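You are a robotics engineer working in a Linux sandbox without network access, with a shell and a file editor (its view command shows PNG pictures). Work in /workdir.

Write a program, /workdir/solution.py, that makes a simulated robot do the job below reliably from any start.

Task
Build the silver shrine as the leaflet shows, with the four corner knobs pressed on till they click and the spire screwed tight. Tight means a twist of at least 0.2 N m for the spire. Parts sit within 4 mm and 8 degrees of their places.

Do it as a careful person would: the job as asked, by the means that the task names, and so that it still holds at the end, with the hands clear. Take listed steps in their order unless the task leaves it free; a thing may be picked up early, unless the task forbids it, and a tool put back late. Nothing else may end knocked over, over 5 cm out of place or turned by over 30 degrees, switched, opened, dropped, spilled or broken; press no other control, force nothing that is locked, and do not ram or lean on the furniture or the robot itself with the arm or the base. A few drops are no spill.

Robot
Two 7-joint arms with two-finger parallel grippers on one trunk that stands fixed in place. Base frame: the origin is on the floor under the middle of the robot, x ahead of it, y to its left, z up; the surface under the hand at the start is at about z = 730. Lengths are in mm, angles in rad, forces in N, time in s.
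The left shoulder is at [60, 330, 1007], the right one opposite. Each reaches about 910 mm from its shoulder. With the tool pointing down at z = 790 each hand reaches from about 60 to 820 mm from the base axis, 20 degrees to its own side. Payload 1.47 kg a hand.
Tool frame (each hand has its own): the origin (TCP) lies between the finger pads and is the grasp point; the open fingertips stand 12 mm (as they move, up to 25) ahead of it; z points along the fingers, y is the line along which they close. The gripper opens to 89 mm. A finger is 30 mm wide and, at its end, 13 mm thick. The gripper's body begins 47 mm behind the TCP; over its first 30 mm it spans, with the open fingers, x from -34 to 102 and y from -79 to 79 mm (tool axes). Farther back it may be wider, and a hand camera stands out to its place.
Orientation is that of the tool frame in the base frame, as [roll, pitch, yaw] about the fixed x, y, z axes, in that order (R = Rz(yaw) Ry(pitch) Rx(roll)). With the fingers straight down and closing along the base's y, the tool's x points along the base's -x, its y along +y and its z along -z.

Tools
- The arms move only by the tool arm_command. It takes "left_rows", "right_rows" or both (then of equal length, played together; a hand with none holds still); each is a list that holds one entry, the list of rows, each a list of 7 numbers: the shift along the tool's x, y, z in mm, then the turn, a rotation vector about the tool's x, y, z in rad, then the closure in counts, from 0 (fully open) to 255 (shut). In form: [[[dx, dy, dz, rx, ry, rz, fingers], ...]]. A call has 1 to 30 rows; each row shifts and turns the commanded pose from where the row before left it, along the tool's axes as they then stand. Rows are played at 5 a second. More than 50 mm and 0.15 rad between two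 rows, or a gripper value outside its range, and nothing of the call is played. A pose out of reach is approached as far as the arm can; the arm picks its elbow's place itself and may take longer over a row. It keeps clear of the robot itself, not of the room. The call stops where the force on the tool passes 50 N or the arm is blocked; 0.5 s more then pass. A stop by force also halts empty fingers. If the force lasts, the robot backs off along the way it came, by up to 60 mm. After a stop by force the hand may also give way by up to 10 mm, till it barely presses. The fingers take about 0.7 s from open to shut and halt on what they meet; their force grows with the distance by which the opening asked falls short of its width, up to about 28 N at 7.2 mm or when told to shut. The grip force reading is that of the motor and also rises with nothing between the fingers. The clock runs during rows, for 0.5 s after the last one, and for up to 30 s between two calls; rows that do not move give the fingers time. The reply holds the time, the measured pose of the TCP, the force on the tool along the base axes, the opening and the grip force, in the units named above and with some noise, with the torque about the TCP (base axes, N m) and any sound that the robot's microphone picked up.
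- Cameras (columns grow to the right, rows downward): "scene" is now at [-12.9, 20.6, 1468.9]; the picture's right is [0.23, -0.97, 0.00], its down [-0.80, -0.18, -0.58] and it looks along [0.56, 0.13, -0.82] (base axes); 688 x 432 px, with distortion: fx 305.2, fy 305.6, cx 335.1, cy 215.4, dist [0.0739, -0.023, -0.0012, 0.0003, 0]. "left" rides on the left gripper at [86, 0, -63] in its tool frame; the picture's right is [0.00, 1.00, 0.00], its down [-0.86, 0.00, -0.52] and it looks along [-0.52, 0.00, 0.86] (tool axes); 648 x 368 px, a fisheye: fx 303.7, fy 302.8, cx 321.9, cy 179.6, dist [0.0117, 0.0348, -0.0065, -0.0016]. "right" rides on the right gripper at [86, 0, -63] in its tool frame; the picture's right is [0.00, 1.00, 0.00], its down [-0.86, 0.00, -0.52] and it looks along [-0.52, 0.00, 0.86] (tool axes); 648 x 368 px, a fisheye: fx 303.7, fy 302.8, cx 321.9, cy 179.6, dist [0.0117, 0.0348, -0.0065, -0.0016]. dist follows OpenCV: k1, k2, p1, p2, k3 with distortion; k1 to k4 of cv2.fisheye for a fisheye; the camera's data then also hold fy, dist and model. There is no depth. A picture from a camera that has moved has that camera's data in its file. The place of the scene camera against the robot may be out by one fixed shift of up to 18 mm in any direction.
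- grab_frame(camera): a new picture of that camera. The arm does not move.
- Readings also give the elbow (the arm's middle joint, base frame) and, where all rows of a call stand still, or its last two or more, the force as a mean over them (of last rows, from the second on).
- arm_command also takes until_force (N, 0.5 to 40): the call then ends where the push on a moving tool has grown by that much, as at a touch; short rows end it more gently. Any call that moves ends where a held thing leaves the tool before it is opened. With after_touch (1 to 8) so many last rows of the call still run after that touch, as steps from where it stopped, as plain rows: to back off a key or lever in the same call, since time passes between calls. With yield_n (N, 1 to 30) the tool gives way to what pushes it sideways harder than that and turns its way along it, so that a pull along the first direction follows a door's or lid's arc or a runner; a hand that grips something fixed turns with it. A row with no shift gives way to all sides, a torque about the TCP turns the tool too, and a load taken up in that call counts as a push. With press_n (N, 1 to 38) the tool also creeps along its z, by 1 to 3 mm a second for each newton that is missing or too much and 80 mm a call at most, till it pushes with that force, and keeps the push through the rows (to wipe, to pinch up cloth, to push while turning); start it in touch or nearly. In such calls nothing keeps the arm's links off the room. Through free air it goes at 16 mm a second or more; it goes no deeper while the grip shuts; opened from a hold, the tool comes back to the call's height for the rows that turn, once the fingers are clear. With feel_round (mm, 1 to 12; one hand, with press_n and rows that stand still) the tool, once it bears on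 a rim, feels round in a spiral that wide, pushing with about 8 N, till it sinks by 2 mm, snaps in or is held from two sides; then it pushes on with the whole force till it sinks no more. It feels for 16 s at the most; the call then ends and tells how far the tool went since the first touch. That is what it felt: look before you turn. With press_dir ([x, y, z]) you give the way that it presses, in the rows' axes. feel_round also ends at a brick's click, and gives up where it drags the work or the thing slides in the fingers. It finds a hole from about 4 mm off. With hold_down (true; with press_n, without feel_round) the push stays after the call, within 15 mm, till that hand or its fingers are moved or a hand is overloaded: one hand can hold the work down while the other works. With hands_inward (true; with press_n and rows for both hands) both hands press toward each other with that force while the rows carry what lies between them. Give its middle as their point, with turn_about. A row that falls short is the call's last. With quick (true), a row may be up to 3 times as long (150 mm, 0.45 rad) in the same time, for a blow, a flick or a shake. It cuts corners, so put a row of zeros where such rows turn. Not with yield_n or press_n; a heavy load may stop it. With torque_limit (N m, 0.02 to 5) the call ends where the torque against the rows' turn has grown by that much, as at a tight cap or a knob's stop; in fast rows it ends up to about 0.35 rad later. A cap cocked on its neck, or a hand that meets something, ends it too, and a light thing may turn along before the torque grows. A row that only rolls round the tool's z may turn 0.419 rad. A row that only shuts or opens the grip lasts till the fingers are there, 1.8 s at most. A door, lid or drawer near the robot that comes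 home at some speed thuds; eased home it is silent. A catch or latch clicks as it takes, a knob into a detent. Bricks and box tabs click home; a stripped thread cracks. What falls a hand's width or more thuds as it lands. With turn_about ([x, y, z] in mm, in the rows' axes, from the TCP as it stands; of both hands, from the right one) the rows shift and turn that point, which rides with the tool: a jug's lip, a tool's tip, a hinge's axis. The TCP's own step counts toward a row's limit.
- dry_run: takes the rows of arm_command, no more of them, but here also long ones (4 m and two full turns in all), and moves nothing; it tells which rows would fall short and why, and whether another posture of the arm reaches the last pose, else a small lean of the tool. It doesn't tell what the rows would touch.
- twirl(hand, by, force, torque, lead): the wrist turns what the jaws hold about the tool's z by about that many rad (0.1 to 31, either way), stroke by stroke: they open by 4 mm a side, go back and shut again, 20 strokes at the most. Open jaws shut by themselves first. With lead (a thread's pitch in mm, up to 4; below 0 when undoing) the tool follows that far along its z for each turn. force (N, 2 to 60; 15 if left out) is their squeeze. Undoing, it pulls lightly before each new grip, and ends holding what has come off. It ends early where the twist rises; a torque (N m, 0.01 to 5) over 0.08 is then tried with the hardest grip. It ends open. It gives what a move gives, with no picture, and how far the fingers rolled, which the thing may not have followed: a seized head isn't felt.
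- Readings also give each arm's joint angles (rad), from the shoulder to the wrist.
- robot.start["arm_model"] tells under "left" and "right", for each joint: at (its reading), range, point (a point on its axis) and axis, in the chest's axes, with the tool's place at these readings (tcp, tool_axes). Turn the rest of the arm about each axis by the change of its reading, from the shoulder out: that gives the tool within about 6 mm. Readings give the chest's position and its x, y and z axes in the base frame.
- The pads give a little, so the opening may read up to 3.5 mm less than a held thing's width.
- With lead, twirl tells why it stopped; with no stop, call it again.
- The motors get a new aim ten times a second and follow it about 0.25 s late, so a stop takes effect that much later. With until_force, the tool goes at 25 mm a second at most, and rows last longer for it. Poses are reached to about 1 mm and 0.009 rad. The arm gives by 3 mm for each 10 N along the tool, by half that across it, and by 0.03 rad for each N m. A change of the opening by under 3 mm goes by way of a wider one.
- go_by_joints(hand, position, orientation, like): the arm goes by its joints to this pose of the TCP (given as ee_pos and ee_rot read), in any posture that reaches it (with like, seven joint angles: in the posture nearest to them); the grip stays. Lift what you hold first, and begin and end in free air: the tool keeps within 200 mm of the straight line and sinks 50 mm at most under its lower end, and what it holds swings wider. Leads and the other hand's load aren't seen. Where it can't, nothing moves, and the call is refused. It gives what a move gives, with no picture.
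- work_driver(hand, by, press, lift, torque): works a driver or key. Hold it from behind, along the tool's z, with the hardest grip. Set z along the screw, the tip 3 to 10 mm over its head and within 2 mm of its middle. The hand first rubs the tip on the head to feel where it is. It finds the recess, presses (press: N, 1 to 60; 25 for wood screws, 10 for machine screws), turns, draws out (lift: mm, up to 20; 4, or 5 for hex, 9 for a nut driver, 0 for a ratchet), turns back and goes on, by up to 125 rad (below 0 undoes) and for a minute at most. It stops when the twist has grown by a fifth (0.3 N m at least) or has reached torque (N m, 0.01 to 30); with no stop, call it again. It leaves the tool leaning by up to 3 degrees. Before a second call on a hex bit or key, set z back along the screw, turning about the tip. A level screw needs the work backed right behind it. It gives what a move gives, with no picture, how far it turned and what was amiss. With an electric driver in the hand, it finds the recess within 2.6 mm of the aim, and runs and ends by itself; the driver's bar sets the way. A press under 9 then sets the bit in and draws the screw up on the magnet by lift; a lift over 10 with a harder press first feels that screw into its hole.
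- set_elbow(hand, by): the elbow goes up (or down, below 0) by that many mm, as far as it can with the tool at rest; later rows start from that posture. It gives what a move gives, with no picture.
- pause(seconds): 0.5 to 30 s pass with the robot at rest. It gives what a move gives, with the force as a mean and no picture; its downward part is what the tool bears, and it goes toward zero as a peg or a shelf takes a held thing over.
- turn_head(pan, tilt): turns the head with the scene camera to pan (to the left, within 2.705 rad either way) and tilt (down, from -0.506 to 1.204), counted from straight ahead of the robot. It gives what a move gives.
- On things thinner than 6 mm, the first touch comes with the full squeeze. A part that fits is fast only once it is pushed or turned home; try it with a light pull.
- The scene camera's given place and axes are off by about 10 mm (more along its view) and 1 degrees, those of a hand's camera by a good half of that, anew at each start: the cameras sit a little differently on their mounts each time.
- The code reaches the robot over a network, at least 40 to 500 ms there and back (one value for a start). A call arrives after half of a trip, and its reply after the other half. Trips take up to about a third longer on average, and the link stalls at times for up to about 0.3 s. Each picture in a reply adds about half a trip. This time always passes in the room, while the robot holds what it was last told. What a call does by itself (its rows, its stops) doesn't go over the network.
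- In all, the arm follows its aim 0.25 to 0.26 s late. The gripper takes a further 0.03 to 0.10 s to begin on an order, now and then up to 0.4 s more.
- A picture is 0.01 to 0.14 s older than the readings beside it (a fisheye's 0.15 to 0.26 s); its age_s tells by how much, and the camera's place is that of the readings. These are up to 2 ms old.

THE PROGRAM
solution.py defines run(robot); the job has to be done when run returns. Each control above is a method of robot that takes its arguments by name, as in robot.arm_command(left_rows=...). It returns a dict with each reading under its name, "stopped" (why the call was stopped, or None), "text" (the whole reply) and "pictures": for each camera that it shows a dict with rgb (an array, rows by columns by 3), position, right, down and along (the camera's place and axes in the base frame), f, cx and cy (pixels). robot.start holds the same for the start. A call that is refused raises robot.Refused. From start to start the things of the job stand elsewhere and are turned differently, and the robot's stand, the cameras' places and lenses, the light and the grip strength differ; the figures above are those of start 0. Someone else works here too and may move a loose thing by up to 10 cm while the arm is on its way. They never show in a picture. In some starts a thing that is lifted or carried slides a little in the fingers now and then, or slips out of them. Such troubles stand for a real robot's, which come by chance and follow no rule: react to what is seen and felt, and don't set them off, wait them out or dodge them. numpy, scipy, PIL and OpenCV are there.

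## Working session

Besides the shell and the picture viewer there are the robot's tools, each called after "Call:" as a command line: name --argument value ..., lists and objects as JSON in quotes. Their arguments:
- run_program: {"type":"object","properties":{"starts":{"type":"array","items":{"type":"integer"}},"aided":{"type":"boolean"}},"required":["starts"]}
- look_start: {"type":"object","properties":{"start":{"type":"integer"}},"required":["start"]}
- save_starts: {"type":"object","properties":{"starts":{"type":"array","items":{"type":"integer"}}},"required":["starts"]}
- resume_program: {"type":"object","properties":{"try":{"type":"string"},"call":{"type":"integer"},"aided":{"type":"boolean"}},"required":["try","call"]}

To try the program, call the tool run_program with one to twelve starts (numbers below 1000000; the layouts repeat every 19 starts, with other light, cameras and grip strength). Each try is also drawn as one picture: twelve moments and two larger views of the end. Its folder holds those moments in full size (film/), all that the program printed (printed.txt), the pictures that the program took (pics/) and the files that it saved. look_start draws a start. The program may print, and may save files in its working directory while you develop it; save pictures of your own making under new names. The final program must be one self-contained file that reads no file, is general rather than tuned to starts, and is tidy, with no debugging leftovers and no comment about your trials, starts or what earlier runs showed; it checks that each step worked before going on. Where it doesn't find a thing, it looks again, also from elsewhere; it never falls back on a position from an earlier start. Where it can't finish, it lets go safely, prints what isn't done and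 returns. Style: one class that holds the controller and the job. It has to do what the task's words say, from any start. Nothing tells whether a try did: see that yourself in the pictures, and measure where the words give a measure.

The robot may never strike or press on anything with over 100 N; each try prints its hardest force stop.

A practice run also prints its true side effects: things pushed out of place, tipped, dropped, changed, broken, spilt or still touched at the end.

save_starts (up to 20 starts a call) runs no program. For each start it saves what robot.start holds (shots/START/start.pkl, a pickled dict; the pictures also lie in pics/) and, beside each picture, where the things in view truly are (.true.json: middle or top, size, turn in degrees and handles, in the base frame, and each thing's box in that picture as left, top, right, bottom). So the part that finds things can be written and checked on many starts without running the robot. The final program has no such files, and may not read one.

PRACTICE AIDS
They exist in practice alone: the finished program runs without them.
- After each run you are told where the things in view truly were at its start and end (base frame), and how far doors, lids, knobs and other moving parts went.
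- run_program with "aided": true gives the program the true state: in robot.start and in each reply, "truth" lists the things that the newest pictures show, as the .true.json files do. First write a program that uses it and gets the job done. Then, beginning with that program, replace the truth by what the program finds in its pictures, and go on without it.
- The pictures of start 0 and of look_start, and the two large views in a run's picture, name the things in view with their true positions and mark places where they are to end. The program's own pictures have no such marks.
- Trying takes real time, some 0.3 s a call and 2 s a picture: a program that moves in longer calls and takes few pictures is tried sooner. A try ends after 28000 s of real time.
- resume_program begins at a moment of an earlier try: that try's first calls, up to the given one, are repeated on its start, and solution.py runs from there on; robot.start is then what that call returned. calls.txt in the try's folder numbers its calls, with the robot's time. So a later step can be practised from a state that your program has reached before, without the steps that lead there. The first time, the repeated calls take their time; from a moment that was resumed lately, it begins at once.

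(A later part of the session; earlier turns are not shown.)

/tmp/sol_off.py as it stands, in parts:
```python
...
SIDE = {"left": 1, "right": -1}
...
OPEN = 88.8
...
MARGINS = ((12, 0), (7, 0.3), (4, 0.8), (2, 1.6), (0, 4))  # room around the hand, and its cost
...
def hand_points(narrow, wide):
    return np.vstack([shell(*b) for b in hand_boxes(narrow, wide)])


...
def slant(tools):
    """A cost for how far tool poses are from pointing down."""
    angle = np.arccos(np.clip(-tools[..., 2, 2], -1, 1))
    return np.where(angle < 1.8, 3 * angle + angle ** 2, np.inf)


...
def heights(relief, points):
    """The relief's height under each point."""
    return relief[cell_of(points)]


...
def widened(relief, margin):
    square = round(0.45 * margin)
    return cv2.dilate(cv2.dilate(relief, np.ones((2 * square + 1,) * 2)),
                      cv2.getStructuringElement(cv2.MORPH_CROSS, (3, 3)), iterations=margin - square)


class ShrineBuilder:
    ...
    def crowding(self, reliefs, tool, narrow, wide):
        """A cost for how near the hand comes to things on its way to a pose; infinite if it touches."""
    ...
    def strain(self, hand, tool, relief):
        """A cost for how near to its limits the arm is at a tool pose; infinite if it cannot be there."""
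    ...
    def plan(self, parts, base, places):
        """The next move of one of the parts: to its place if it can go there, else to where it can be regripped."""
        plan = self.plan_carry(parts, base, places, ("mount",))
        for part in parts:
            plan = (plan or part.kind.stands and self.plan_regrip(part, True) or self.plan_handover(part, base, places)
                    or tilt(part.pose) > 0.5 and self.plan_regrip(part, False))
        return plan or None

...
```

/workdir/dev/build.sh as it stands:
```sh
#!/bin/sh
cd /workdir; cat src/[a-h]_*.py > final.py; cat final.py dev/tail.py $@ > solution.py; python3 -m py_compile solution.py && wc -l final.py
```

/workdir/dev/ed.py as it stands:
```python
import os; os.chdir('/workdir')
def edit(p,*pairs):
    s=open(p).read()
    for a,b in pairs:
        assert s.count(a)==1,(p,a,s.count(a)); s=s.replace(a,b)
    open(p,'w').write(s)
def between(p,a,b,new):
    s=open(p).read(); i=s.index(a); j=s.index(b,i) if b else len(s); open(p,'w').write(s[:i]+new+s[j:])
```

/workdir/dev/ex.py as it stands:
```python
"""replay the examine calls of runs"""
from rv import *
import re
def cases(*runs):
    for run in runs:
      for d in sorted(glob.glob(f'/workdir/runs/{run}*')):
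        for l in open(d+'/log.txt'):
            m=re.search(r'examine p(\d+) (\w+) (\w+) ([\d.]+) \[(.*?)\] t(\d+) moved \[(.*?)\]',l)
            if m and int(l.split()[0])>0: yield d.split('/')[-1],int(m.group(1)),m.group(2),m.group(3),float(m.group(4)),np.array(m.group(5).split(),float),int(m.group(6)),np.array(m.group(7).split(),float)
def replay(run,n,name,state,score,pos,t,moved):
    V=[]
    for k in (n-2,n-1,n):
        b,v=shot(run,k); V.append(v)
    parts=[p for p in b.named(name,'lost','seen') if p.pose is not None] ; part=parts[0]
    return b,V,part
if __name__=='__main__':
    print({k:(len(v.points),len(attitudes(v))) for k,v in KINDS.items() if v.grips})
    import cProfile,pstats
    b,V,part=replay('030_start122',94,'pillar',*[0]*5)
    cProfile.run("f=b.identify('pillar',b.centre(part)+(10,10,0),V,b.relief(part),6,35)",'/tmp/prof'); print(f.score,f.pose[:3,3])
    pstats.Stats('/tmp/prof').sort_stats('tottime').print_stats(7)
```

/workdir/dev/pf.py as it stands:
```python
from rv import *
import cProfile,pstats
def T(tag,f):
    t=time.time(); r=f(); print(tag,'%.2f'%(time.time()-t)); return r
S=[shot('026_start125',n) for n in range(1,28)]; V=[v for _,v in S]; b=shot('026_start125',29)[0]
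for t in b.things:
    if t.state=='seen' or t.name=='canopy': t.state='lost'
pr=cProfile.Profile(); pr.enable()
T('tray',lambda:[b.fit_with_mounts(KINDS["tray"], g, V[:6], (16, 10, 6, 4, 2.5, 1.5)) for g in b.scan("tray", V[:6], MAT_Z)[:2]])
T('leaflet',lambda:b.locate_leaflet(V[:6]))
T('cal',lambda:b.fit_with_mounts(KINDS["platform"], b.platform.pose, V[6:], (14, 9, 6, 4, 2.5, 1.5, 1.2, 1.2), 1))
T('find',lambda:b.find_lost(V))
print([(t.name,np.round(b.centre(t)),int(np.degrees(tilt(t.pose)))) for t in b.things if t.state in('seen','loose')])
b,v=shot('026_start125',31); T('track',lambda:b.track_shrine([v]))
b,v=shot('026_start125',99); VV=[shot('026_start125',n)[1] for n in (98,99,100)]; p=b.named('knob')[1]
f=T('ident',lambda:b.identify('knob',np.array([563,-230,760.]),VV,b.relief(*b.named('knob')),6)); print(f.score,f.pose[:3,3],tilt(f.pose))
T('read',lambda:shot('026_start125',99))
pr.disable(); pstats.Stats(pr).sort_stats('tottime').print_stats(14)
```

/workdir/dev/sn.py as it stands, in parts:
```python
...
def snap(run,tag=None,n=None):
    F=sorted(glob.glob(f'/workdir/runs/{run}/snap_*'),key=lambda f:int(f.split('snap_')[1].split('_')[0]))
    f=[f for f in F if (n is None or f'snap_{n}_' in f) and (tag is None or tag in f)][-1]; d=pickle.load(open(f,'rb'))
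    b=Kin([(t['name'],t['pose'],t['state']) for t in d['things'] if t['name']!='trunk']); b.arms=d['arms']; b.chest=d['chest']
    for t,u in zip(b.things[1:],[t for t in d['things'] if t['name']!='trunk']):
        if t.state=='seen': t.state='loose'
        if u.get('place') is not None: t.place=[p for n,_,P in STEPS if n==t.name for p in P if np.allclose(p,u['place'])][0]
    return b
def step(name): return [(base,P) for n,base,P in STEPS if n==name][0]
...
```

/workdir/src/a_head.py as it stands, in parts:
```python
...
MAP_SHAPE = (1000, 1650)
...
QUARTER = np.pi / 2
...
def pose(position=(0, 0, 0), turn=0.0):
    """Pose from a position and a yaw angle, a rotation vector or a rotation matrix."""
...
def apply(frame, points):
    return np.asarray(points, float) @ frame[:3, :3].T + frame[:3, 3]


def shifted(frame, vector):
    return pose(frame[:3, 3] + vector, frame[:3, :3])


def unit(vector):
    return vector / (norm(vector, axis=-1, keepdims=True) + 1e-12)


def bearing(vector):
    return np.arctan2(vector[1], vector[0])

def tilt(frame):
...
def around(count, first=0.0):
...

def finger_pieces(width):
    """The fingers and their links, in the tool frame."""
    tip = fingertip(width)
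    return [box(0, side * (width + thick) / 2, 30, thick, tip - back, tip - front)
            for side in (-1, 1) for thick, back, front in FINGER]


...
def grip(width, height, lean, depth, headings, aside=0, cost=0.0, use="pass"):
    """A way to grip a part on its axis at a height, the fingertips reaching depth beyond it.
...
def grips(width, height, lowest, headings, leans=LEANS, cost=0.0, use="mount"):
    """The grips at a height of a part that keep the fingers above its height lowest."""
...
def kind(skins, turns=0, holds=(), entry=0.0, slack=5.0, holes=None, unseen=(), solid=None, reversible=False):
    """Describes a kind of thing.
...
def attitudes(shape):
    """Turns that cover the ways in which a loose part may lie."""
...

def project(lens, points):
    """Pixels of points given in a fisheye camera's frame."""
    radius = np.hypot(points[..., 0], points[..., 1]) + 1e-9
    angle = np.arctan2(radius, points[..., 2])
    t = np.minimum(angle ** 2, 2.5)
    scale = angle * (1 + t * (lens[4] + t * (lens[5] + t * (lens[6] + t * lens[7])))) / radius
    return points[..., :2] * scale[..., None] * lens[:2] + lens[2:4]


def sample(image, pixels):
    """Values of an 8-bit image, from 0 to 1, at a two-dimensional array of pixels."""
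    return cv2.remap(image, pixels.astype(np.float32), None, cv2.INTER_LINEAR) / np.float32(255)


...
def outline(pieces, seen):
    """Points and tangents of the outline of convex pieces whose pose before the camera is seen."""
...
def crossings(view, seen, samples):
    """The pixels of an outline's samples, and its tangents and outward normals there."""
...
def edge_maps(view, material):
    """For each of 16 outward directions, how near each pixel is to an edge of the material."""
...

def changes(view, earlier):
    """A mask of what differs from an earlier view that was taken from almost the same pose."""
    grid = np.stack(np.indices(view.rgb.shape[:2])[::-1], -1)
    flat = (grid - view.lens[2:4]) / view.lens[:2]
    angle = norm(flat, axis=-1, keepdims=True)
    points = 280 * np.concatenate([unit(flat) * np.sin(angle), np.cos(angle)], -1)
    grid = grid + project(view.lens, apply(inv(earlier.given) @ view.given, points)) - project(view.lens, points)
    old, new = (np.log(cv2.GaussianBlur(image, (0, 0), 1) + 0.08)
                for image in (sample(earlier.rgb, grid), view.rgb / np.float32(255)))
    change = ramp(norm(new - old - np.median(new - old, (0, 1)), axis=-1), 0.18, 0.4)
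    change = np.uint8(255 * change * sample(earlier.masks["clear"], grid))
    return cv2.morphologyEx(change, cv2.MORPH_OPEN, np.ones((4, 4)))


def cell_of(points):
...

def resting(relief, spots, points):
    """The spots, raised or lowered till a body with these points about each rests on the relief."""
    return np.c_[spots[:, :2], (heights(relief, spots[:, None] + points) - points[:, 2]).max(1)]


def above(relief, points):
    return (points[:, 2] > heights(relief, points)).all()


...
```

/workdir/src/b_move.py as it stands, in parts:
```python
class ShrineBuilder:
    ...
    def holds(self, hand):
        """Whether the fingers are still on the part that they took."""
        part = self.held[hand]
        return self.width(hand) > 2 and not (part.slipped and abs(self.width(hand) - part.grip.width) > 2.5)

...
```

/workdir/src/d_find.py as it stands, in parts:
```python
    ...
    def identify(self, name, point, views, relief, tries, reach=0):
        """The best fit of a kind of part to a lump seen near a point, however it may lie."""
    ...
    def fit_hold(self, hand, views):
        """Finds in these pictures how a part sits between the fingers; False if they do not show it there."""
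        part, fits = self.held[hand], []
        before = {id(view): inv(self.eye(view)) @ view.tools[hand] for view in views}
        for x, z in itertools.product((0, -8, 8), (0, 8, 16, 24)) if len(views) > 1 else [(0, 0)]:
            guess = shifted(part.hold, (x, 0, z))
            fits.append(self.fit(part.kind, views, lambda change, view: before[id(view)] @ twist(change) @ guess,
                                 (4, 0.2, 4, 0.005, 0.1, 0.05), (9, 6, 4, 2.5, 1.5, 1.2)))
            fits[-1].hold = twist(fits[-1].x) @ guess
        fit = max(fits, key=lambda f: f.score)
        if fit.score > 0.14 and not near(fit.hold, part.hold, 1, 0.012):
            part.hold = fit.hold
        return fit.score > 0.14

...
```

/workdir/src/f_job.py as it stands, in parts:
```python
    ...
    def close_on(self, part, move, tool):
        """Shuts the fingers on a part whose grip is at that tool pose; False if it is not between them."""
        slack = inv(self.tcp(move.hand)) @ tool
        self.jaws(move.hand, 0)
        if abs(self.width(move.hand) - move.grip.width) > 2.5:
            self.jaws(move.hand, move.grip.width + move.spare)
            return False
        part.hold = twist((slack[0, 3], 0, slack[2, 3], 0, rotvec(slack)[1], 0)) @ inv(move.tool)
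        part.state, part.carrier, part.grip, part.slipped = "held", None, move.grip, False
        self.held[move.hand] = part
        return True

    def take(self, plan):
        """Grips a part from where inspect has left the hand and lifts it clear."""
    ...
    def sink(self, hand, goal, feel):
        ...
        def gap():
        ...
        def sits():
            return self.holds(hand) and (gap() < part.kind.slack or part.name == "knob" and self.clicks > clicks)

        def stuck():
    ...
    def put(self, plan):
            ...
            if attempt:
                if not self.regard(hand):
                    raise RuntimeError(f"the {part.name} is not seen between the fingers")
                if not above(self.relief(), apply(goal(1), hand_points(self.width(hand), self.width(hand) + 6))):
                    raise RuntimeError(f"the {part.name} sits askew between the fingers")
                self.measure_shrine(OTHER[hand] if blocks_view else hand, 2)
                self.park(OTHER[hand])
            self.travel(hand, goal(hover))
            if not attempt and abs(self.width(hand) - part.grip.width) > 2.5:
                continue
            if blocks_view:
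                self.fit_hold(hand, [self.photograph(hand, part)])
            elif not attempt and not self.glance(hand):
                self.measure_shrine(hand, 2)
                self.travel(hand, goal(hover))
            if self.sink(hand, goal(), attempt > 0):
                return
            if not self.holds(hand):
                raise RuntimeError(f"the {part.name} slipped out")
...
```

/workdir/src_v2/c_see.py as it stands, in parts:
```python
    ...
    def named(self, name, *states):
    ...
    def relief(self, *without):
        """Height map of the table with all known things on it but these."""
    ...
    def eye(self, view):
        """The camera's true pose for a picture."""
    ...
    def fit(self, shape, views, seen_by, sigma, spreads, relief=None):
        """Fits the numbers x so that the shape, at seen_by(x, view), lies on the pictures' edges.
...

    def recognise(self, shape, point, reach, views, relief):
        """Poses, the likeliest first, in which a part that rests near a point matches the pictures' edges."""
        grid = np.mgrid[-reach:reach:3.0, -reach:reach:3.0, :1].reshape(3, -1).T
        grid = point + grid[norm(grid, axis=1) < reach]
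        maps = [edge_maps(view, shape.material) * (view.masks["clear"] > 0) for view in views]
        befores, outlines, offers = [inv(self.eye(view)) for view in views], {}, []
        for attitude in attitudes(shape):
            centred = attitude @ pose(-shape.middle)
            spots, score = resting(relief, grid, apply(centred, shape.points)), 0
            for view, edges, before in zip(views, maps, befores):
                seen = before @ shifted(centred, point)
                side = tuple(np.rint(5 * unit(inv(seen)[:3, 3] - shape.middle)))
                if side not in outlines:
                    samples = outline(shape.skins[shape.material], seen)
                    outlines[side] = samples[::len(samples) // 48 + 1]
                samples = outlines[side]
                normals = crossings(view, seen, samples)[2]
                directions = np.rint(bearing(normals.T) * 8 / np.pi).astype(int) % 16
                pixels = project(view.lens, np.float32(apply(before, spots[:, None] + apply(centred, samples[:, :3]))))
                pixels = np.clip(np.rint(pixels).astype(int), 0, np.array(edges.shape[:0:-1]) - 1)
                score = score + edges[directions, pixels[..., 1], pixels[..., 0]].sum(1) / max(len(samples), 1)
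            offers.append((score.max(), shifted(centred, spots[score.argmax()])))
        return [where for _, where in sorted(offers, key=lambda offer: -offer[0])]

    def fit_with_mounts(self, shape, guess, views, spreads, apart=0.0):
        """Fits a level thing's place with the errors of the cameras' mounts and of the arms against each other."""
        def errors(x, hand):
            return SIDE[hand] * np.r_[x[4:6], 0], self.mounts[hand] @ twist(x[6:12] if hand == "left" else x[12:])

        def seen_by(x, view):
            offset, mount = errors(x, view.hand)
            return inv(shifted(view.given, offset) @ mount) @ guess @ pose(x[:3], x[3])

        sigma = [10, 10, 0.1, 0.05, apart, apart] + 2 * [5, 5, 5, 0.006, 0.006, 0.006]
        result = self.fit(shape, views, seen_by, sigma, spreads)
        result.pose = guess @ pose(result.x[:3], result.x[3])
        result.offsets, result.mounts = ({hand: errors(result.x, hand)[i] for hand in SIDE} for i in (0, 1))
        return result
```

```bash
cd /workdir; export OMP_NUM_THREADS=1 OPENBLAS_NUM_THREADS=1; cat > /tmp/e3.py <<'EOF'
from ed import *
between('src/c_see.py','    def recognise(self','    def fit_with_mounts','''    def recognise(self, shape, point, reach, views, relief):
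        """Poses, the likeliest first, in which a part that rests near a point matches the pictures' edges."""
        grid = np.mgrid[-reach:reach:3.0, -reach:reach:3.0, :1].reshape(3, -1).T
        grid = point + grid[norm(grid, axis=1) < reach]
        maps = [edge_maps(view, shape.material) * (view.masks["clear"] > 0) for view in views]
        befores, props, outlines, offers = [inv(self.eye(view)) for view in views], spread_out(shape.points, 40), {}, []
        for attitude in attitudes(shape):
            centred, stencils = attitude @ pose(-shape.middle), []
            for view, before in zip(views, befores):
                seen = before @ shifted(centred, point)
                side = tuple(np.rint(5 * unit(seen[:3, 3] @ seen[:3, :3] + shape.middle)))
                if side not in outlines:
                    samples = outline(shape.skins[shape.material], seen)
                    outlines[side] = samples[::len(samples) // 48 + 1]
                stencils.append((apply(centred, outlines[side][:, :3]) @ before[:3, :3].T,
                                 bearing(crossings(view, seen, outlines[side])[2].T)))
            spots = resting(relief, grid, apply(centred, props))
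            for stride, keep in ((3, 30), (1, 1)):
                score = sum(match(edges, view.lens, apply(before, spots), points[::stride], normals[::stride])
                            for edges, view, before, (points, normals) in zip(maps, views, befores, stencils))
                spots = spots[np.argsort(-score)[:keep]]
            offers.append((score.max(), shifted(centred, spots[0])))
        return [where for _, where in sorted(offers, key=lambda offer: -offer[0])]

''')
between('src/a_head.py','def project(lens','def sample(image','''def project(lens, points):
    """Pixels of points given in a fisheye camera's frame."""
    fx, fy, cx, cy, k1, k2, k3, k4 = lens.tolist()
    x, y, z = np.moveaxis(points, -1, 0)
    radius = np.sqrt(x * x + y * y) + 1e-9
    angle = np.arctan2(radius, z)
    t = np.minimum(angle * angle, 2.5)
    scale = angle * (1 + t * (k1 + t * (k2 + t * (k3 + t * k4)))) / radius
    return np.stack([fx * scale * x + cx, fy * scale * y + cy], -1)


''')
edit('src/a_head.py',
('def changes(view, earlier):','''def match(edges, lens, spots, points, normals):
    """How well an outline, put at each spot before the camera, lies on the edge maps of its normals' directions."""
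    pixels = project(lens, np.moveaxis(np.float32(spots.T)[..., None] + np.float32(points.T)[:, None], 0, -1))
    count, height, width = edges.shape
    pixels[..., 1] = pixels[..., 1].clip(0, height - 1) + np.rint(normals * count / (2 * np.pi)) % count * height
    return sample(edges.reshape(-1, width), pixels).mean(1) if len(points) else np.zeros(len(spots))


def changes(view, earlier):'''),
('def finger_pieces(width):','''def spread_out(points, count):
    """So many of the points, as far from each other as they can be."""
    chosen, distances = [], norm(points - points.mean(0), axis=1)
    for _ in range(count):
        chosen.append(points[distances.argmax()])
        distances = np.minimum(distances, norm(points - chosen[-1], axis=1))
    return np.array(chosen)


def finger_pieces(width):'''))
between('src/a_head.py','def resting(relief','def above(relief','''def resting(relief, spots, points):
    """The spots, raised or lowered till a body with these points about each rests on the relief."""
    rows, columns = cell_of(spots)
    cells = (rows * MAP_SHAPE[1] + columns)[:, None] + np.rint(points[:, :2]).astype(int) @ (MAP_SHAPE[1], 1)
    return np.c_[spots[:, :2], (relief.take(cells, mode="clip") - np.float32(points[:, 2])).max(1)]


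''')
edit('src/f_job.py',
('''            return self.holds(hand) and (gap() < part.kind.slack or part.name == "knob" and self.clicks > clicks)
''','''            by_pin = part.name == "pillar" and part.width - self.width(hand) > 6
            clicked = part.name == "knob" and self.clicks > clicks
            return self.holds(hand) and (clicked or gap() < part.kind.slack + 25 * by_pin)
'''),
('''            if not attempt and abs(self.width(hand) - part.grip.width) > 2.5:
                continue
''',''),
('''        self.held[move.hand] = part
''','''        self.held[move.hand], part.width = part, self.width(move.hand)
'''))
edit('src/b_move.py',("abs(self.width(hand) - part.grip.width) > 2.5)","abs(self.width(hand) - part.width) > 2.5)"))
edit('src/d_find.py',("            part.hold = fit.hold\n","            part.hold, part.width = fit.hold, self.width(hand)\n"))
EOF
PYTHONPATH=dev python3 /tmp/e3.py; cd dev; python3 ex.py | cut -c1-150 | grep -v "^$"; cat > ex2.py <<'EOF'
from ex import *
for c in cases(*sys.argv[1:]):
    run,n,name,state,score,pos,t,moved=c
    if state!='loose' or t<10: continue
    try: b,V,part=replay(*c)
    except Exception as e: print(c[:3],'skip'); continue
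    part=min([p for p in b.named(name,'lost','seen') if p.pose is not None],key=lambda p:(p.state!='lost',norm(p.pose[:3,3]-pos)))
    t0=time.time(); pt=pos+np.array([8,-8,5.]); 
    if name in('pillar','arch','railing'): pt=None
    if pt is None:
        # the point that was looked at: on the cameras' axes
        A=sum(np.eye(3)-np.outer(b.eye(v)[:3,2],b.eye(v)[:3,2]) for v in V); pt=np.linalg.solve(A,sum((np.eye(3)-np.outer(b.eye(v)[:3,2],b.eye(v)[:3,2]))@b.eye(v)[:3,3] for v in V))
    f=b.identify(name,pt,V,b.relief(part),6,35)
    print(run,n,name,'was %.2f t%d now %.2f'%(score,t,f.score),'t%d d%.1f'%(np.degrees(tilt(f.pose)),norm(f.pose[:3,3]-pos)) if f.score else '','%.1fs'%(time.time()-t0),flush=True)
EOF
(python3 ex2.py 028_start1[01] 030 026 > /tmp/a.txt & python3 ex2.py 028_start12 > /tmp/b.txt; wait); cat /tmp/a.txt /tmp/b.txt
```

```text
{'arch': (670, 3066), 'seat': (120, 110), 'cushion': (60, 88), 'vase': (140, 80), 'railing': (120, 2263), 'pillar': (190, 600), 'canopy': (578, 576), 
0.22657072981042717 [ 557.3  -290.74  768.78]
Mon Dec 21 22:38:56 2026    /tmp/prof
         820324 function calls in 10.956 seconds
   Ordered by: internal time
   List reduced from 195 to 7 due to restriction <7>
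   ncalls  tottime  percall  cumtime  percall filename:lineno(function)
     3600    1.594    0.000    5.378    0.001 /tmp/sol_off.py:520(match)
     4689    1.565    0.000    1.565    0.000 {remap}
     7743    1.510    0.000    2.079    0.000 /tmp/sol_off.py:392(project)
    17642    0.963    0.000    0.963    0.000 {method 'reduce' of 'numpy.ufunc' objects}
        3    0.662    0.221    1.666    0.555 /tmp/sol_off.py:499(edge_maps)
      338    0.407    0.001    0.973    0.003 /tmp/sol_off.py:438(outline)
    12742    0.371    0.000    0.383    0.000 /tmp/sol_off.py:67(apply)
028_start105 42 seat was 0.20 t151 now 0.20 t150 d0.4 4.3s
028_start105 48 seat was 0.22 t25 now 0.22 t25 d0.6 3.7s
028_start105 56 cushion was 0.53 t21 now 0.53 t21 d0.6 3.4s
028_start105 108 knob was 0.27 t99 now 0.28 t101 d0.5 3.4s
028_start105 203 spire was 0.24 t101 now 0.24 t100 d0.3 3.7s
028_start105 209 spire was 0.20 t103 now 0.19 t103 d0.7 3.3s
028_start105 215 spire was 0.19 t102 now 0.19 t102 d0.4 3.5s
028_start115 90 knob was 0.24 t102 now 0.24 t101 d0.5 3.2s
028_start117 39 cushion was 0.59 t33 now 0.59 t33 d0.4 3.3s
028_start119 86 knob was 0.26 t98 now 0.27 t99 d0.3 3.1s
028_start119 92 knob was 0.21 t15 now 0.22 t15 d0.4 3.3s
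028_start119 182 knob was 0.27 t103 now 0.27 t105 d0.9 3.3s
030_start122 94 pillar was 0.23 t106 now 0.23 t106 d0.5 10.5s
030_start122 100 pillar was 0.22 t106 now 0.22 t106 d0.8 10.7s
026_start105 40 cushion was 0.55 t21 now 0.54 t21 d0.6 3.1s
026_start105 95 knob was 0.19 t112 now 0.36 t0 d14.4 3.8s
026_start105 98 knob was 0.28 t102 now 0.27 t98 d0.5 3.2s
026_start105 101 knob was 0.23 t130 now 0.31 t0 d17.6 3.4s
026_start105 104 knob was 0.18 t153 now 0.19 t154 d0.5 3.1s
026_start105 107 knob was 0.20 t112 now 0.33 t0 d15.9 3.5s
026_start105 110 knob was 0.27 t101 now 0.27 t101 d0.5 3.0s
026_start105 113 knob was 0.22 t123 now 0.32 t0 d17.5 3.3s
026_start105 116 knob was 0.20 t156 now 0.19 t158 d1.1 2.8s
026_start115 84 knob was 0.18 t131 now 0.18 t0 d16.8 3.4s
026_start115 87 knob was 0.24 t104 now 0.24 t100 d1.2 3.2s
026_start115 90 knob was 0.16 t135 now 0.19 t0 d15.2 3.2s
026_start115 93 knob was 0.17 t154 now 0.17 t154 d0.3 3.0s
026_start115 101 knob was 0.15 t145 now 0.17 t0 d19.7 3.5s
026_start115 104 knob was 0.16 t137 now 0.16 t0 d15.6 3.2s
026_start115 107 knob was 0.22 t155 now 0.22 t155 d0.3 3.3s
026_start119 85 knob was 0.28 t101 now 0.28 t101 d0.5 3.4s
026_start119 88 knob was 0.23 t132 now 0.31 t0 d17.2 3.1s
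026_start119 91 knob was 0.18 t138 now 0.25 t0 d15.9 3.5s
026_start119 94 knob was 0.18 t154 now 0.20 t145 d4.6 3.2s
026_start119 103 knob was 0.28 t103 now 0.28 t103 d0.7 3.4s
026_start119 111 knob was 0.23 t134 now 0.29 t0 d16.9 3.3s
026_start119 114 knob was 0.24 t155 now 0.26 t0 d16.7 3.5s
026_start119 117 knob was 0.19 t152 now 0.18 t155 d3.4 3.2s
026_start120 87 knob was 0.23 t127 now 0.15 t22 d15.6 2.9s
026_start120 90 knob was 0.18 t151 now 0.20 t170 d27.5 3.1s
026_start120 93 knob was 0.18 t150 now 0.08 t43 d9.4 2.9s
026_start120 100 knob was 0.30 t168 now 0.34 t0 d15.1 3.2s
026_start120 103 knob was 0.25 t132 now 0.33 t0 d17.6 2.9s
026_start120 106 knob was 0.16 t138 now 0.16 t18 d19.5 2.7s
026_start120 109 knob was 0.20 t169 now 0.26 t0 d18.8 3.3s
026_start120 115 knob was 0.19 t154 now 0.20 t155 d1.7 1.8s
026_start121 87 knob was 0.25 t99 now 0.26 t100 d0.6 3.0s
026_start121 120 knob was 0.21 t176 now 0.23 t0 d15.9 3.2s
026_start121 123 knob was 0.16 t158 now 0.19 t0 d22.3 3.3s
026_start121 139 knob was 0.17 t171 now 0.23 t0 d16.9 3.4s
026_start121 145 knob was 0.28 t173 now 0.13 t18 d5.6 2.7s
026_start122 75 railing was 0.27 t125 now 0.27 t125 d0.5 15.1s
026_start122 81 railing was 0.30 t127 now 0.30 t127 d0.7 17.2s
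026_start122 87 railing was 0.30 t128 now 0.29 t128 d0.4 16.2s
026_start122 93 railing was 0.31 t130 now 0.31 t131 d0.1 16.0s
026_start122 106 railing was 0.27 t91 now 0.26 t90 d1.4 15.7s
026_start122 109 railing was 0.27 t91 now 0.27 t90 d0.6 16.1s
026_start123 85 knob was 0.21 t78 now 0.31 t0 d11.2 3.1s
026_start123 88 knob was 0.22 t155 now 0.23 t155 d0.6 2.9s
026_start123 91 knob was 0.23 t131 now 0.31 t0 d15.8 2.9s
026_start123 94 knob was 0.22 t153 now 0.26 t0 d19.8 3.1s
026_start123 106 knob was 0.29 t159 now 0.33 t0 d15.6 3.0s
026_start123 109 knob was 0.22 t93 now 0.31 t0 d9.8 3.0s
026_start123 112 knob was 0.23 t150 now 0.23 t152 d0.5 2.9s
026_start123 115 knob was 0.22 t112 now 0.33 t0 d15.6 3.2s
026_start123 118 knob was 0.23 t125 now 0.28 t0 d14.9 2.9s
026_start124 39 cushion was 0.55 t21 now 0.55 t21 d0.7 2.9s
026_start124 126 pillar was 0.15 t90 now 0.16 t90 d1.1 9.1s
026_start125 85 knob was 0.21 t132 now 0.36 t0 d17.5 3.3s
026_start125 88 knob was 0.22 t134 now 0.31 t0 d16.1 2.9s
026_start125 91 knob was 0.27 t178 now 0.31 t0 d17.5 3.1s
026_start125 94 knob was 0.22 t153 now 0.30 t0 d20.2 3.1s
026_start125 97 knob was 0.21 t155 now 0.31 t0 d17.9 3.2s
026_start125 100 knob was 0.22 t137 now 0.28 t0 d17.1 3.0s
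026_start125 103 knob was 0.23 t131 now 0.32 t0 d16.2 2.9s
026_start125 106 knob was 0.21 t131 now 0.27 t0 d16.1 3.1s
026_start126 102 knob was 0.15 t80 now 0.26 t0 d11.6 3.2s
026_start126 105 knob was 0.20 t135 now 0.24 t0 d16.0 2.9s
026_start126 108 knob was 0.21 t135 now 0.24 t0 d16.2 2.6s
026_start126 111 knob was 0.21 t151 now 0.21 t151 d0.6 2.6s
026_start126 122 knob was 0.16 t139 now 0.27 t0 d16.4 2.9s
026_start126 125 knob was 0.16 t141 now 0.27 t0 d16.4 3.0s
026_start126 128 knob was 0.19 t161 now 0.25 t0 d19.7 3.0s
026_start126 131 knob was 0.18 t120 now 0.25 t0 d15.3 3.2s
026_start126 134 knob was 0.20 t152 now 0.20 t153 d0.6 2.7s
026_start127 85 knob was 0.21 t141 now 0.30 t7 d25.0 3.1s
026_start127 88 knob was 0.26 t156 now 0.31 t0 d15.4 3.4s
026_start127 91 knob was 0.36 t178 now 0.40 t0 d15.0 3.1s
026_start127 94 knob was 0.22 t143 now 0.31 t0 d23.6 3.1s
026_start127 97 knob was 0.22 t152 now 0.26 t0 d21.1 3.4s
026_start127 100 knob was 0.22 t109 now 0.31 t0 d12.2 2.9s
026_start127 103 knob was 0.32 t176 now 0.37 t0 d16.0 3.0s
026_start127 106 knob was 0.25 t166 now 0.31 t0 d15.0 3.3s
026_start128 101 knob was 0.17 t135 now 0.24 t0 d16.9 3.2s
026_start128 104 knob was 0.17 t153 now 0.25 t0 d24.1 3.4s
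026_start128 107 knob was 0.26 t176 now 0.29 t0 d15.3 3.1s
026_start128 110 knob was 0.20 t138 now 0.25 t0 d24.9 3.0s
026_start128 113 knob was 0.18 t144 now 0.22 t0 d22.2 3.2s
026_start128 116 knob was 0.17 t153 now 0.24 t0 d25.0 3.1s
026_start128 119 knob was 0.16 t108 now 0.29 t0 d12.2 3.4s
026_start128 122 knob was 0.28 t165 now 0.33 t0 d19.7 3.0s
028_start121 50 arch was 0.41 t115 now 0.41 t115 d0.2 23.4s
028_start121 57 arch was 0.40 t115 now 0.15 t121 d37.7 24.3s
028_start121 64 arch was 0.21 t112 now 0.14 t121 d35.2 22.9s
028_start122 76 pillar was 0.33 t101 now 0.33 t101 d0.3 11.0s
028_start123 132 dome was 0.33 t35 now 0.33 t35 d0.5 4.1s
028_start124 39 cushion was 0.56 t21 now 0.56 t21 d0.6 3.4s
028_start124 55 vase was 0.44 t93 now 0.45 t94 d0.3 3.2s
028_start124 61 vase was 0.43 t94 now 0.43 t94 d0.2 3.0s
028_start124 81 pillar was 0.38 t89 now 0.38 t89 d0.5 10.8s
028_start124 124 knob was 0.25 t99 now 0.25 t98 d0.3 3.1s
028_start124 210 knob was 0.33 t90 now 0.34 t90 d0.6 3.3s
028_start124 245 knob was 0.29 t88 now 0.29 t87 d0.6 3.3s
028_start124 273 knob was 0.25 t105 now 0.26 t105 d0.2 3.2s
028_start126 78 pillar was 0.35 t106 now 0.35 t106 d0.5 11.1s
028_start126 156 dome was 0.38 t77 now 0.38 t77 d0.6 4.3s
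028_start126 166 dome was 0.35 t125 now 0.31 t124 d0.4 2.8s
028_start127 136 dome was 0.27 t30 now 0.26 t29 d1.7 4.1s
028_start128 74 pillar was 0.28 t76 now 0.28 t76 d0.4 10.8s
028_start128 232 knob was 0.21 t90 now 0.22 t87 d0.4 3.1s
028_start128 454 knob was 0.18 t22 now 0.18 t0 d6.2 3.5s
```

```bash
cd /workdir/dev; export OMP_NUM_THREADS=1 OPENBLAS_NUM_THREADS=1; cat fz.py; cat > /tmp/t.py <<'EOF'
import sys; sys.path.insert(0,'/workdir/dev')
from sn import *
b=snap('028_start121',n=219); part=b.named('arch')[0]; print(part.pose, b.named('leaflet')[0].pose[:3,3]); sh=part.kind
rel=b.relief(part); maps=[widened(rel,m) for m,_ in MARGINS]
for g in sh.grips:
    for tool in part.pose@g.tools:
        if slant(tool)==np.inf: continue
        ok=above(maps[-1],apply(tool,np.vstack(finger_pieces(g.width))))
        if ok:
            P=apply(tool,hand_points(g.width,min(g.width+8,OPEN))); pen=heights(rel,P)-P[:,2]; i=pen.argmax()
            print(g.width,g.height,'%.2f'%g.lean,g.use,'slant %.1f'%slant(tool),'crowd',b.crowding(maps,tool,g.width,g.width+8),'pen %.1f'%pen[i],apply(inv(tool),P[i]).round(),[round(b.strain(h,tool,maps[0]),1) for h in SIDE])
EOF
python3 /tmp/t.py | head -40
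```

```text
"""random fallen poses: does the planner find a way?"""
from sn import *
def dense(shape):
    P=[]
    for skin in shape.skins.values():
        for p in skin:
            w=np.random.default_rng(0).random((120,1)); i=np.random.default_rng(1).integers(len(p),size=(2,120)); P+=[p,p[i[0]]*w+p[i[1]]*(1-w)]
    return np.vstack(P)-com(shape)
def com(shape):
    from scipy.spatial import ConvexHull
    L=[p for skin in shape.skins.values() for p in skin]; V=np.array([ConvexHull(p,qhull_options="QJ").volume for p in L]); return V@np.array([p.mean(0) for p in L])/V.sum()
def fall(b,part,rng,R,T=None):
    sh=part.kind; P=dense(sh); a=b.centre(part)[:2]; c=b.platform.pose[:2,3]
    while True:
        xy=a+(c-a)*rng.random()**1.5+rng.normal(size=2)*40
        if b.on_tray(np.r_[xy,745],-15): break
    M=Rotation.random(random_state=rng.integers(1e9)).as_matrix()
    if T is not None: M,xy=T[:3,:3],apply(T,com(sh))[:2]
    def z(M,xy): Q=P@M.T; return (heights(R,np.r_[xy,0]+Q)-Q[:,2]).max()
    h=z(M,xy)
    for k in range(900):
        s=rng.choice((0.02,0.08,0.25)); M2=rot(rng.normal(size=3)*s)@M; xy2=xy+rng.normal(size=2)*s*8; h2=z(M2,xy2)
        if h2<h-0.15*norm(xy2-xy): M,xy,h=M2,xy2,h2
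    if sh.reversible and M[2,2]<0: M=M@rot((np.pi,0,0))
    T=pose((*xy,h),M)@pose(-com(sh))
    top=T[:3,2] if sh.stands else T[:3,1]*np.sign(T[2,1])
    if top[2]>0.99 and (sh.stands or sh.turns==2):
        M=rot(np.cross(top,UP))@M; T=pose((*xy,0),M)@pose(-com(sh)); T=shifted(T,(z(M,xy))*UP)
    if not sh.turns: T=pose(T[:3,3],bearing(T[:,2]))@pose(turn=(0,tilt(T),0))
    return T
def world(n,name):
    b=Kin(pickle.load(open(f'/workdir/data/world{n}.pkl','rb')))
    for nm,base,P in STEPS:
        B=b.named(base)[0]
        for k,(t,p) in enumerate(zip(b.named(nm),P)):
            if nm==name and k==len(P)//2: return b,t,B,P[k:]
            t.pose,t.state,t.place=B.pose@p,'mounted',p
def trial(name,seed):
    rng=np.random.default_rng(seed); n=seed%19; b,part,base,P=world(n,name)
    part.pose=fall(b,part,rng,b.relief(part)); part.state='loose'; T0=part.pose; return b,part,base,P
if __name__=='__main__':
  for name in sys.argv[3:]:
    out=[]; t0=time.time()
    for seed in range(int(sys.argv[1]),int(sys.argv[2])):
        b,part,base,P=trial(name,seed); d='%d:z%d,t%d'%(seed,b.centre(part)[2]-745,np.degrees(tilt(part.pose))); r=''
        for k in range(5):
            p=ShrineBuilder.plan(b,[part],base,P)
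            if p is None:
                q=b.plan_drag(part)
                if q is None: r+='NONE'; break
                r+='g'; part.pose=shifted(part.pose,q.shift); part.pose=fall(b,part,np.random.default_rng(seed+k),b.relief(part),part.pose); continue
            if p.base is not b.tray: r+='H' if p.meeting is not None else 'D'; break
            r+='s'; part.pose=b.tray.pose@p.target
        out.append((d,r))
    bad=[d+'='+r for d,r in out if r[-1] not in 'HD']
    print(name,'%.0fs'%(time.time()-t0),' '.join(r for d,r in out),'| bad:',' '.join(bad),flush=True)
[[  0.24   0.45   0.86 690.81]
 [  0.96  -0.    -0.27 -93.04]
 [ -0.12   0.89  -0.43 772.96]
 [  0.     0.     0.     1.  ]] [768.66 -44.38 730.01]
50 -16.5 -1.57 pass slant 1.6 crowd inf pen -0.3 [-15.  33.  23.] [inf, inf]
50 -16.5 -1.57 pass slant 1.6 crowd 0 pen -4.2 [-15.  28.  23.] [inf, inf]
50 -16.5 1.57 pass slant 1.6 crowd inf pen 12.1 [106. -25. -47.] [inf, inf]
50 -16.5 1.57 pass slant 1.6 crowd inf pen 11.0 [106. -25. -76.] [inf, inf]
```

```bash
cd /workdir; export OMP_NUM_THREADS=1 OPENBLAS_NUM_THREADS=1; cat > /tmp/e4.py <<'EOF'
from ed import *
between('src/a_head.py','    found = grips(4, height, lowest','def touching','''    found = grips(4, height, lowest, around(2))
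    found += [grip(4, -4, lean, 9, around(2)) for lean in (np.pi, 2.6, -2.6, 2.1, -2.1)]
    spans = [((tab, -3), side * (QUARTER + more), -15 * side) for side in (-1, 1) for more in (0, 0.4, -0.4, 0.8, -0.8)]
    spans += itertools.product([ends] if ends else [], around(16, -np.pi), (-10, 0, 10))
    return found + [grip(*span, lean, depth, around(2, QUARTER), aside, 5 / depth + abs(aside) / 20)
                    for span, lean, aside in spans for depth in (9, 5, 1.3)]


''')
EOF
PYTHONPATH=dev python3 /tmp/e4.py; cd dev; (python3 fz.py 0 14 arch > /tmp/a.txt & python3 fz.py 0 14 gable > /tmp/b.txt; wait); cat /tmp/a.txt /tmp/b.txt; cat > /tmp/t.py <<'EOF'
import sys; sys.path.insert(0,'/workdir/dev')
from sn import *
b=snap('028_start121',n=219); part=b.named('arch')[0]; b.plan([part],b.platform,step('arch')[1]); print(b.out)
EOF
python3 /tmp/t.py 2>&1 | tail -1; cat fd.py
```

```text
arch 68s NONE sssss sssss H H H D H NONE H H H sH H | bad: 0:z34,t87=NONE 1:z15,t77=sssss 2:z14,t78=sssss 8:z27,t60=NONE
gable 102s NONE H NONE NONE NONE H gH gNONE H NONE NONE ggH NONE D | bad: 0:z2,t89=NONE 2:z2,t90=NONE 3:z12,t114=NONE 4:z165,t114=NONE 7:z17,t84=gNONE 9:z2,t89=NONE 10:z24,t26=NONE 12:z2,t90=NONE
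['arcR5.3/1.97>HO']
from fz import *
ims=[]
for a in sys.argv[1:]:
    name,seed=a.split(':'); b,part,base,P=trial(name,int(seed)); sh=part.kind
    rate=b.rater(sh,[part.pose]+[base.pose@p for p in P],[part]); R=b.relief(part); maps=[widened(R,m) for m,_ in MARGINS]
    st={'slant':0,'corner':0,'crowd':0,'arm':0,'ok':0}
    for g in sh.grips:
        for T in part.pose@g.tools:
            if slant(T)==np.inf: k='slant'
            elif not above(R,apply(T,np.vstack(finger_pieces(g.width)))): k='corner'
            elif b.crowding(maps,T,g.width,g.width+8)==np.inf: k='crowd'
            elif min(b.strain(h,T,maps[0])+b.strain(h,shifted(T,50*approach(T)),maps[0]) for h in SIDE)==np.inf: k='arm'
            else: k='ok'
            st[k]+=1
    print(a,np.round(b.centre(part)),int(np.degrees(tilt(part.pose))),st)
    c=cell_of(b.centre(part)); im=cv2.applyColorMap(np.uint8(np.clip((R-730)*1.4,0,255)),cv2.COLORMAP_JET)
    for q in apply(part.pose,dense(sh)+com(sh)): im[cell_of(q)]=255
    im=np.pad(im,((100,100),(100,100),(0,0)))[c[0]:c[0]+200,c[1]:c[1]+200]; im=np.ascontiguousarray(im); cv2.putText(im,a,(2,12),0,.45,(255,255,255)); ims.append(im)
from rv import tile
tile(ims,'/tmp/a.png',5,266)
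```

```bash
cd /workdir/dev; export OMP_NUM_THREADS=1 OPENBLAS_NUM_THREADS=1; python3 fd.py gable:0 gable:2 gable:9 gable:12 gable:3 gable:10 arch:0 arch:1 arch:2 arch:8
```

```text
gable:0 [469.  14. 747.] 89 {'slant': 156, 'corner': 434, 'crowd': 0, 'arm': 0, 'ok': 0}
gable:2 [ 387. -219.  747.] 90 {'slant': 156, 'corner': 432, 'crowd': 2, 'arm': 0, 'ok': 0}
gable:9 [434. -28. 748.] 89 {'slant': 156, 'corner': 434, 'crowd': 0, 'arm': 0, 'ok': 0}
gable:12 [ 560. -239.  747.] 90 {'slant': 156, 'corner': 430, 'crowd': 4, 'arm': 0, 'ok': 0}
gable:3 [ 321. -252.  757.] 114 {'slant': 312, 'corner': 258, 'crowd': 20, 'arm': 0, 'ok': 0}
gable:10 [333.   1. 769.] 26 {'slant': 160, 'corner': 414, 'crowd': 16, 'arm': 0, 'ok': 0}
arch:0 [529. 141. 779.] 87 {'slant': 162, 'corner': 274, 'crowd': 0, 'arm': 0, 'ok': 0}
arch:1 [588. 141. 760.] 77 {'slant': 30, 'corner': 358, 'crowd': 45, 'arm': 0, 'ok': 3}
arch:2 [484.  -2. 759.] 78 {'slant': 30, 'corner': 386, 'crowd': 17, 'arm': 0, 'ok': 3}
arch:8 [604. -28. 773.] 60 {'slant': 40, 'corner': 396, 'crowd': 0, 'arm': 0, 'ok': 0}
```

View /tmp/a.png

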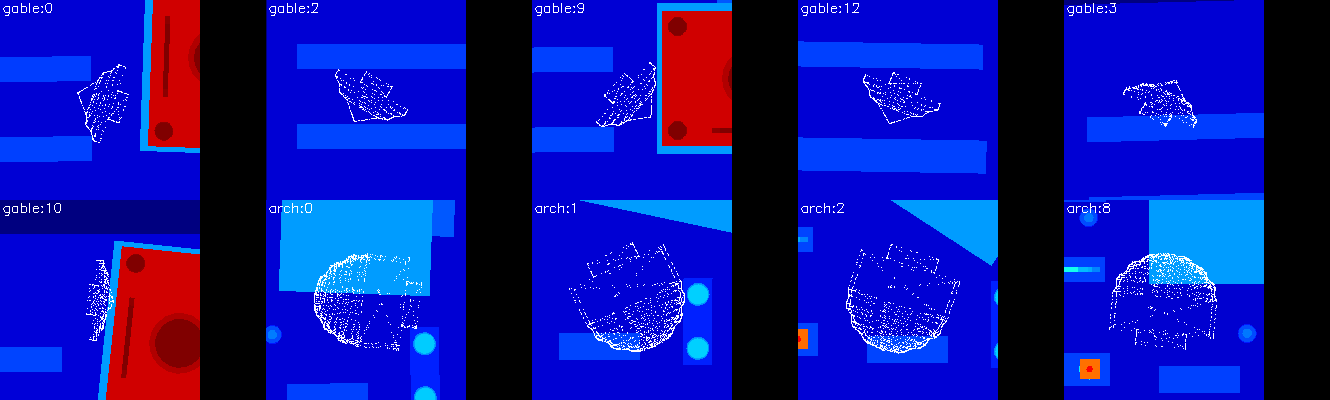

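```bash
cd /workdir; export OMP_NUM_THREADS=1 OPENBLAS_NUM_THREADS=1; sh dev/build.sh; cd dev; (python3 kin.py 3 2>&1 | tail -3 | cut -c1-600 & python3 pf.py 2>&1 | head -9 | cut -c1-400; wait); python3 -m pyflakes ../final.py 2>&1 | head
```

```text
1901 final.py
3 57s arcR0.4 seaL1.2 cusL2.8 vasL0.3 vasR1.1 raiR0.7 raiR0.8 pilL0.3 pilR0.4 pilR0.4 pilR0.2 canR0.5 knoL1.2(11s) knoR1.6 knoR1.8 knoR5.3/-0.40 gabR1.9 gabR1.9 domL0.9 spiR0.4 brace left o40 -0.3 z[-0.  -0.9 -0.5] x[ 0.   0.5 -0.9] q[ 0.2 -0.2 -0.   2.7  1.4  1.1  0.7]
tray 4.07
leaflet 2.23
cal 3.40
find 51.22
[('platform', array([418.,   7., 763.]), 0), ('canopy', array([438., 246., 789.]), 0), ('cushion', array([677., 261., 755.]), 0), ('dome', array([611., 370., 767.]), 0), ('spire', array([604., 146., 767.]), 0), ('knob', array([ 550., -287.,  760.]), 0), ('knob', array([ 562., -230.,  760.]), 0), ('knob', array([590., -55., 760.]), 0), ('knob', array([ 586., -103.,  760.]), 0)]
track 0.85
ident 3.24
0.2829008726413299 [ 562.5  -229.69  745.5 ] 7.915448576803669e-06
read 0.06
python3.13: No module named pyflakes
```

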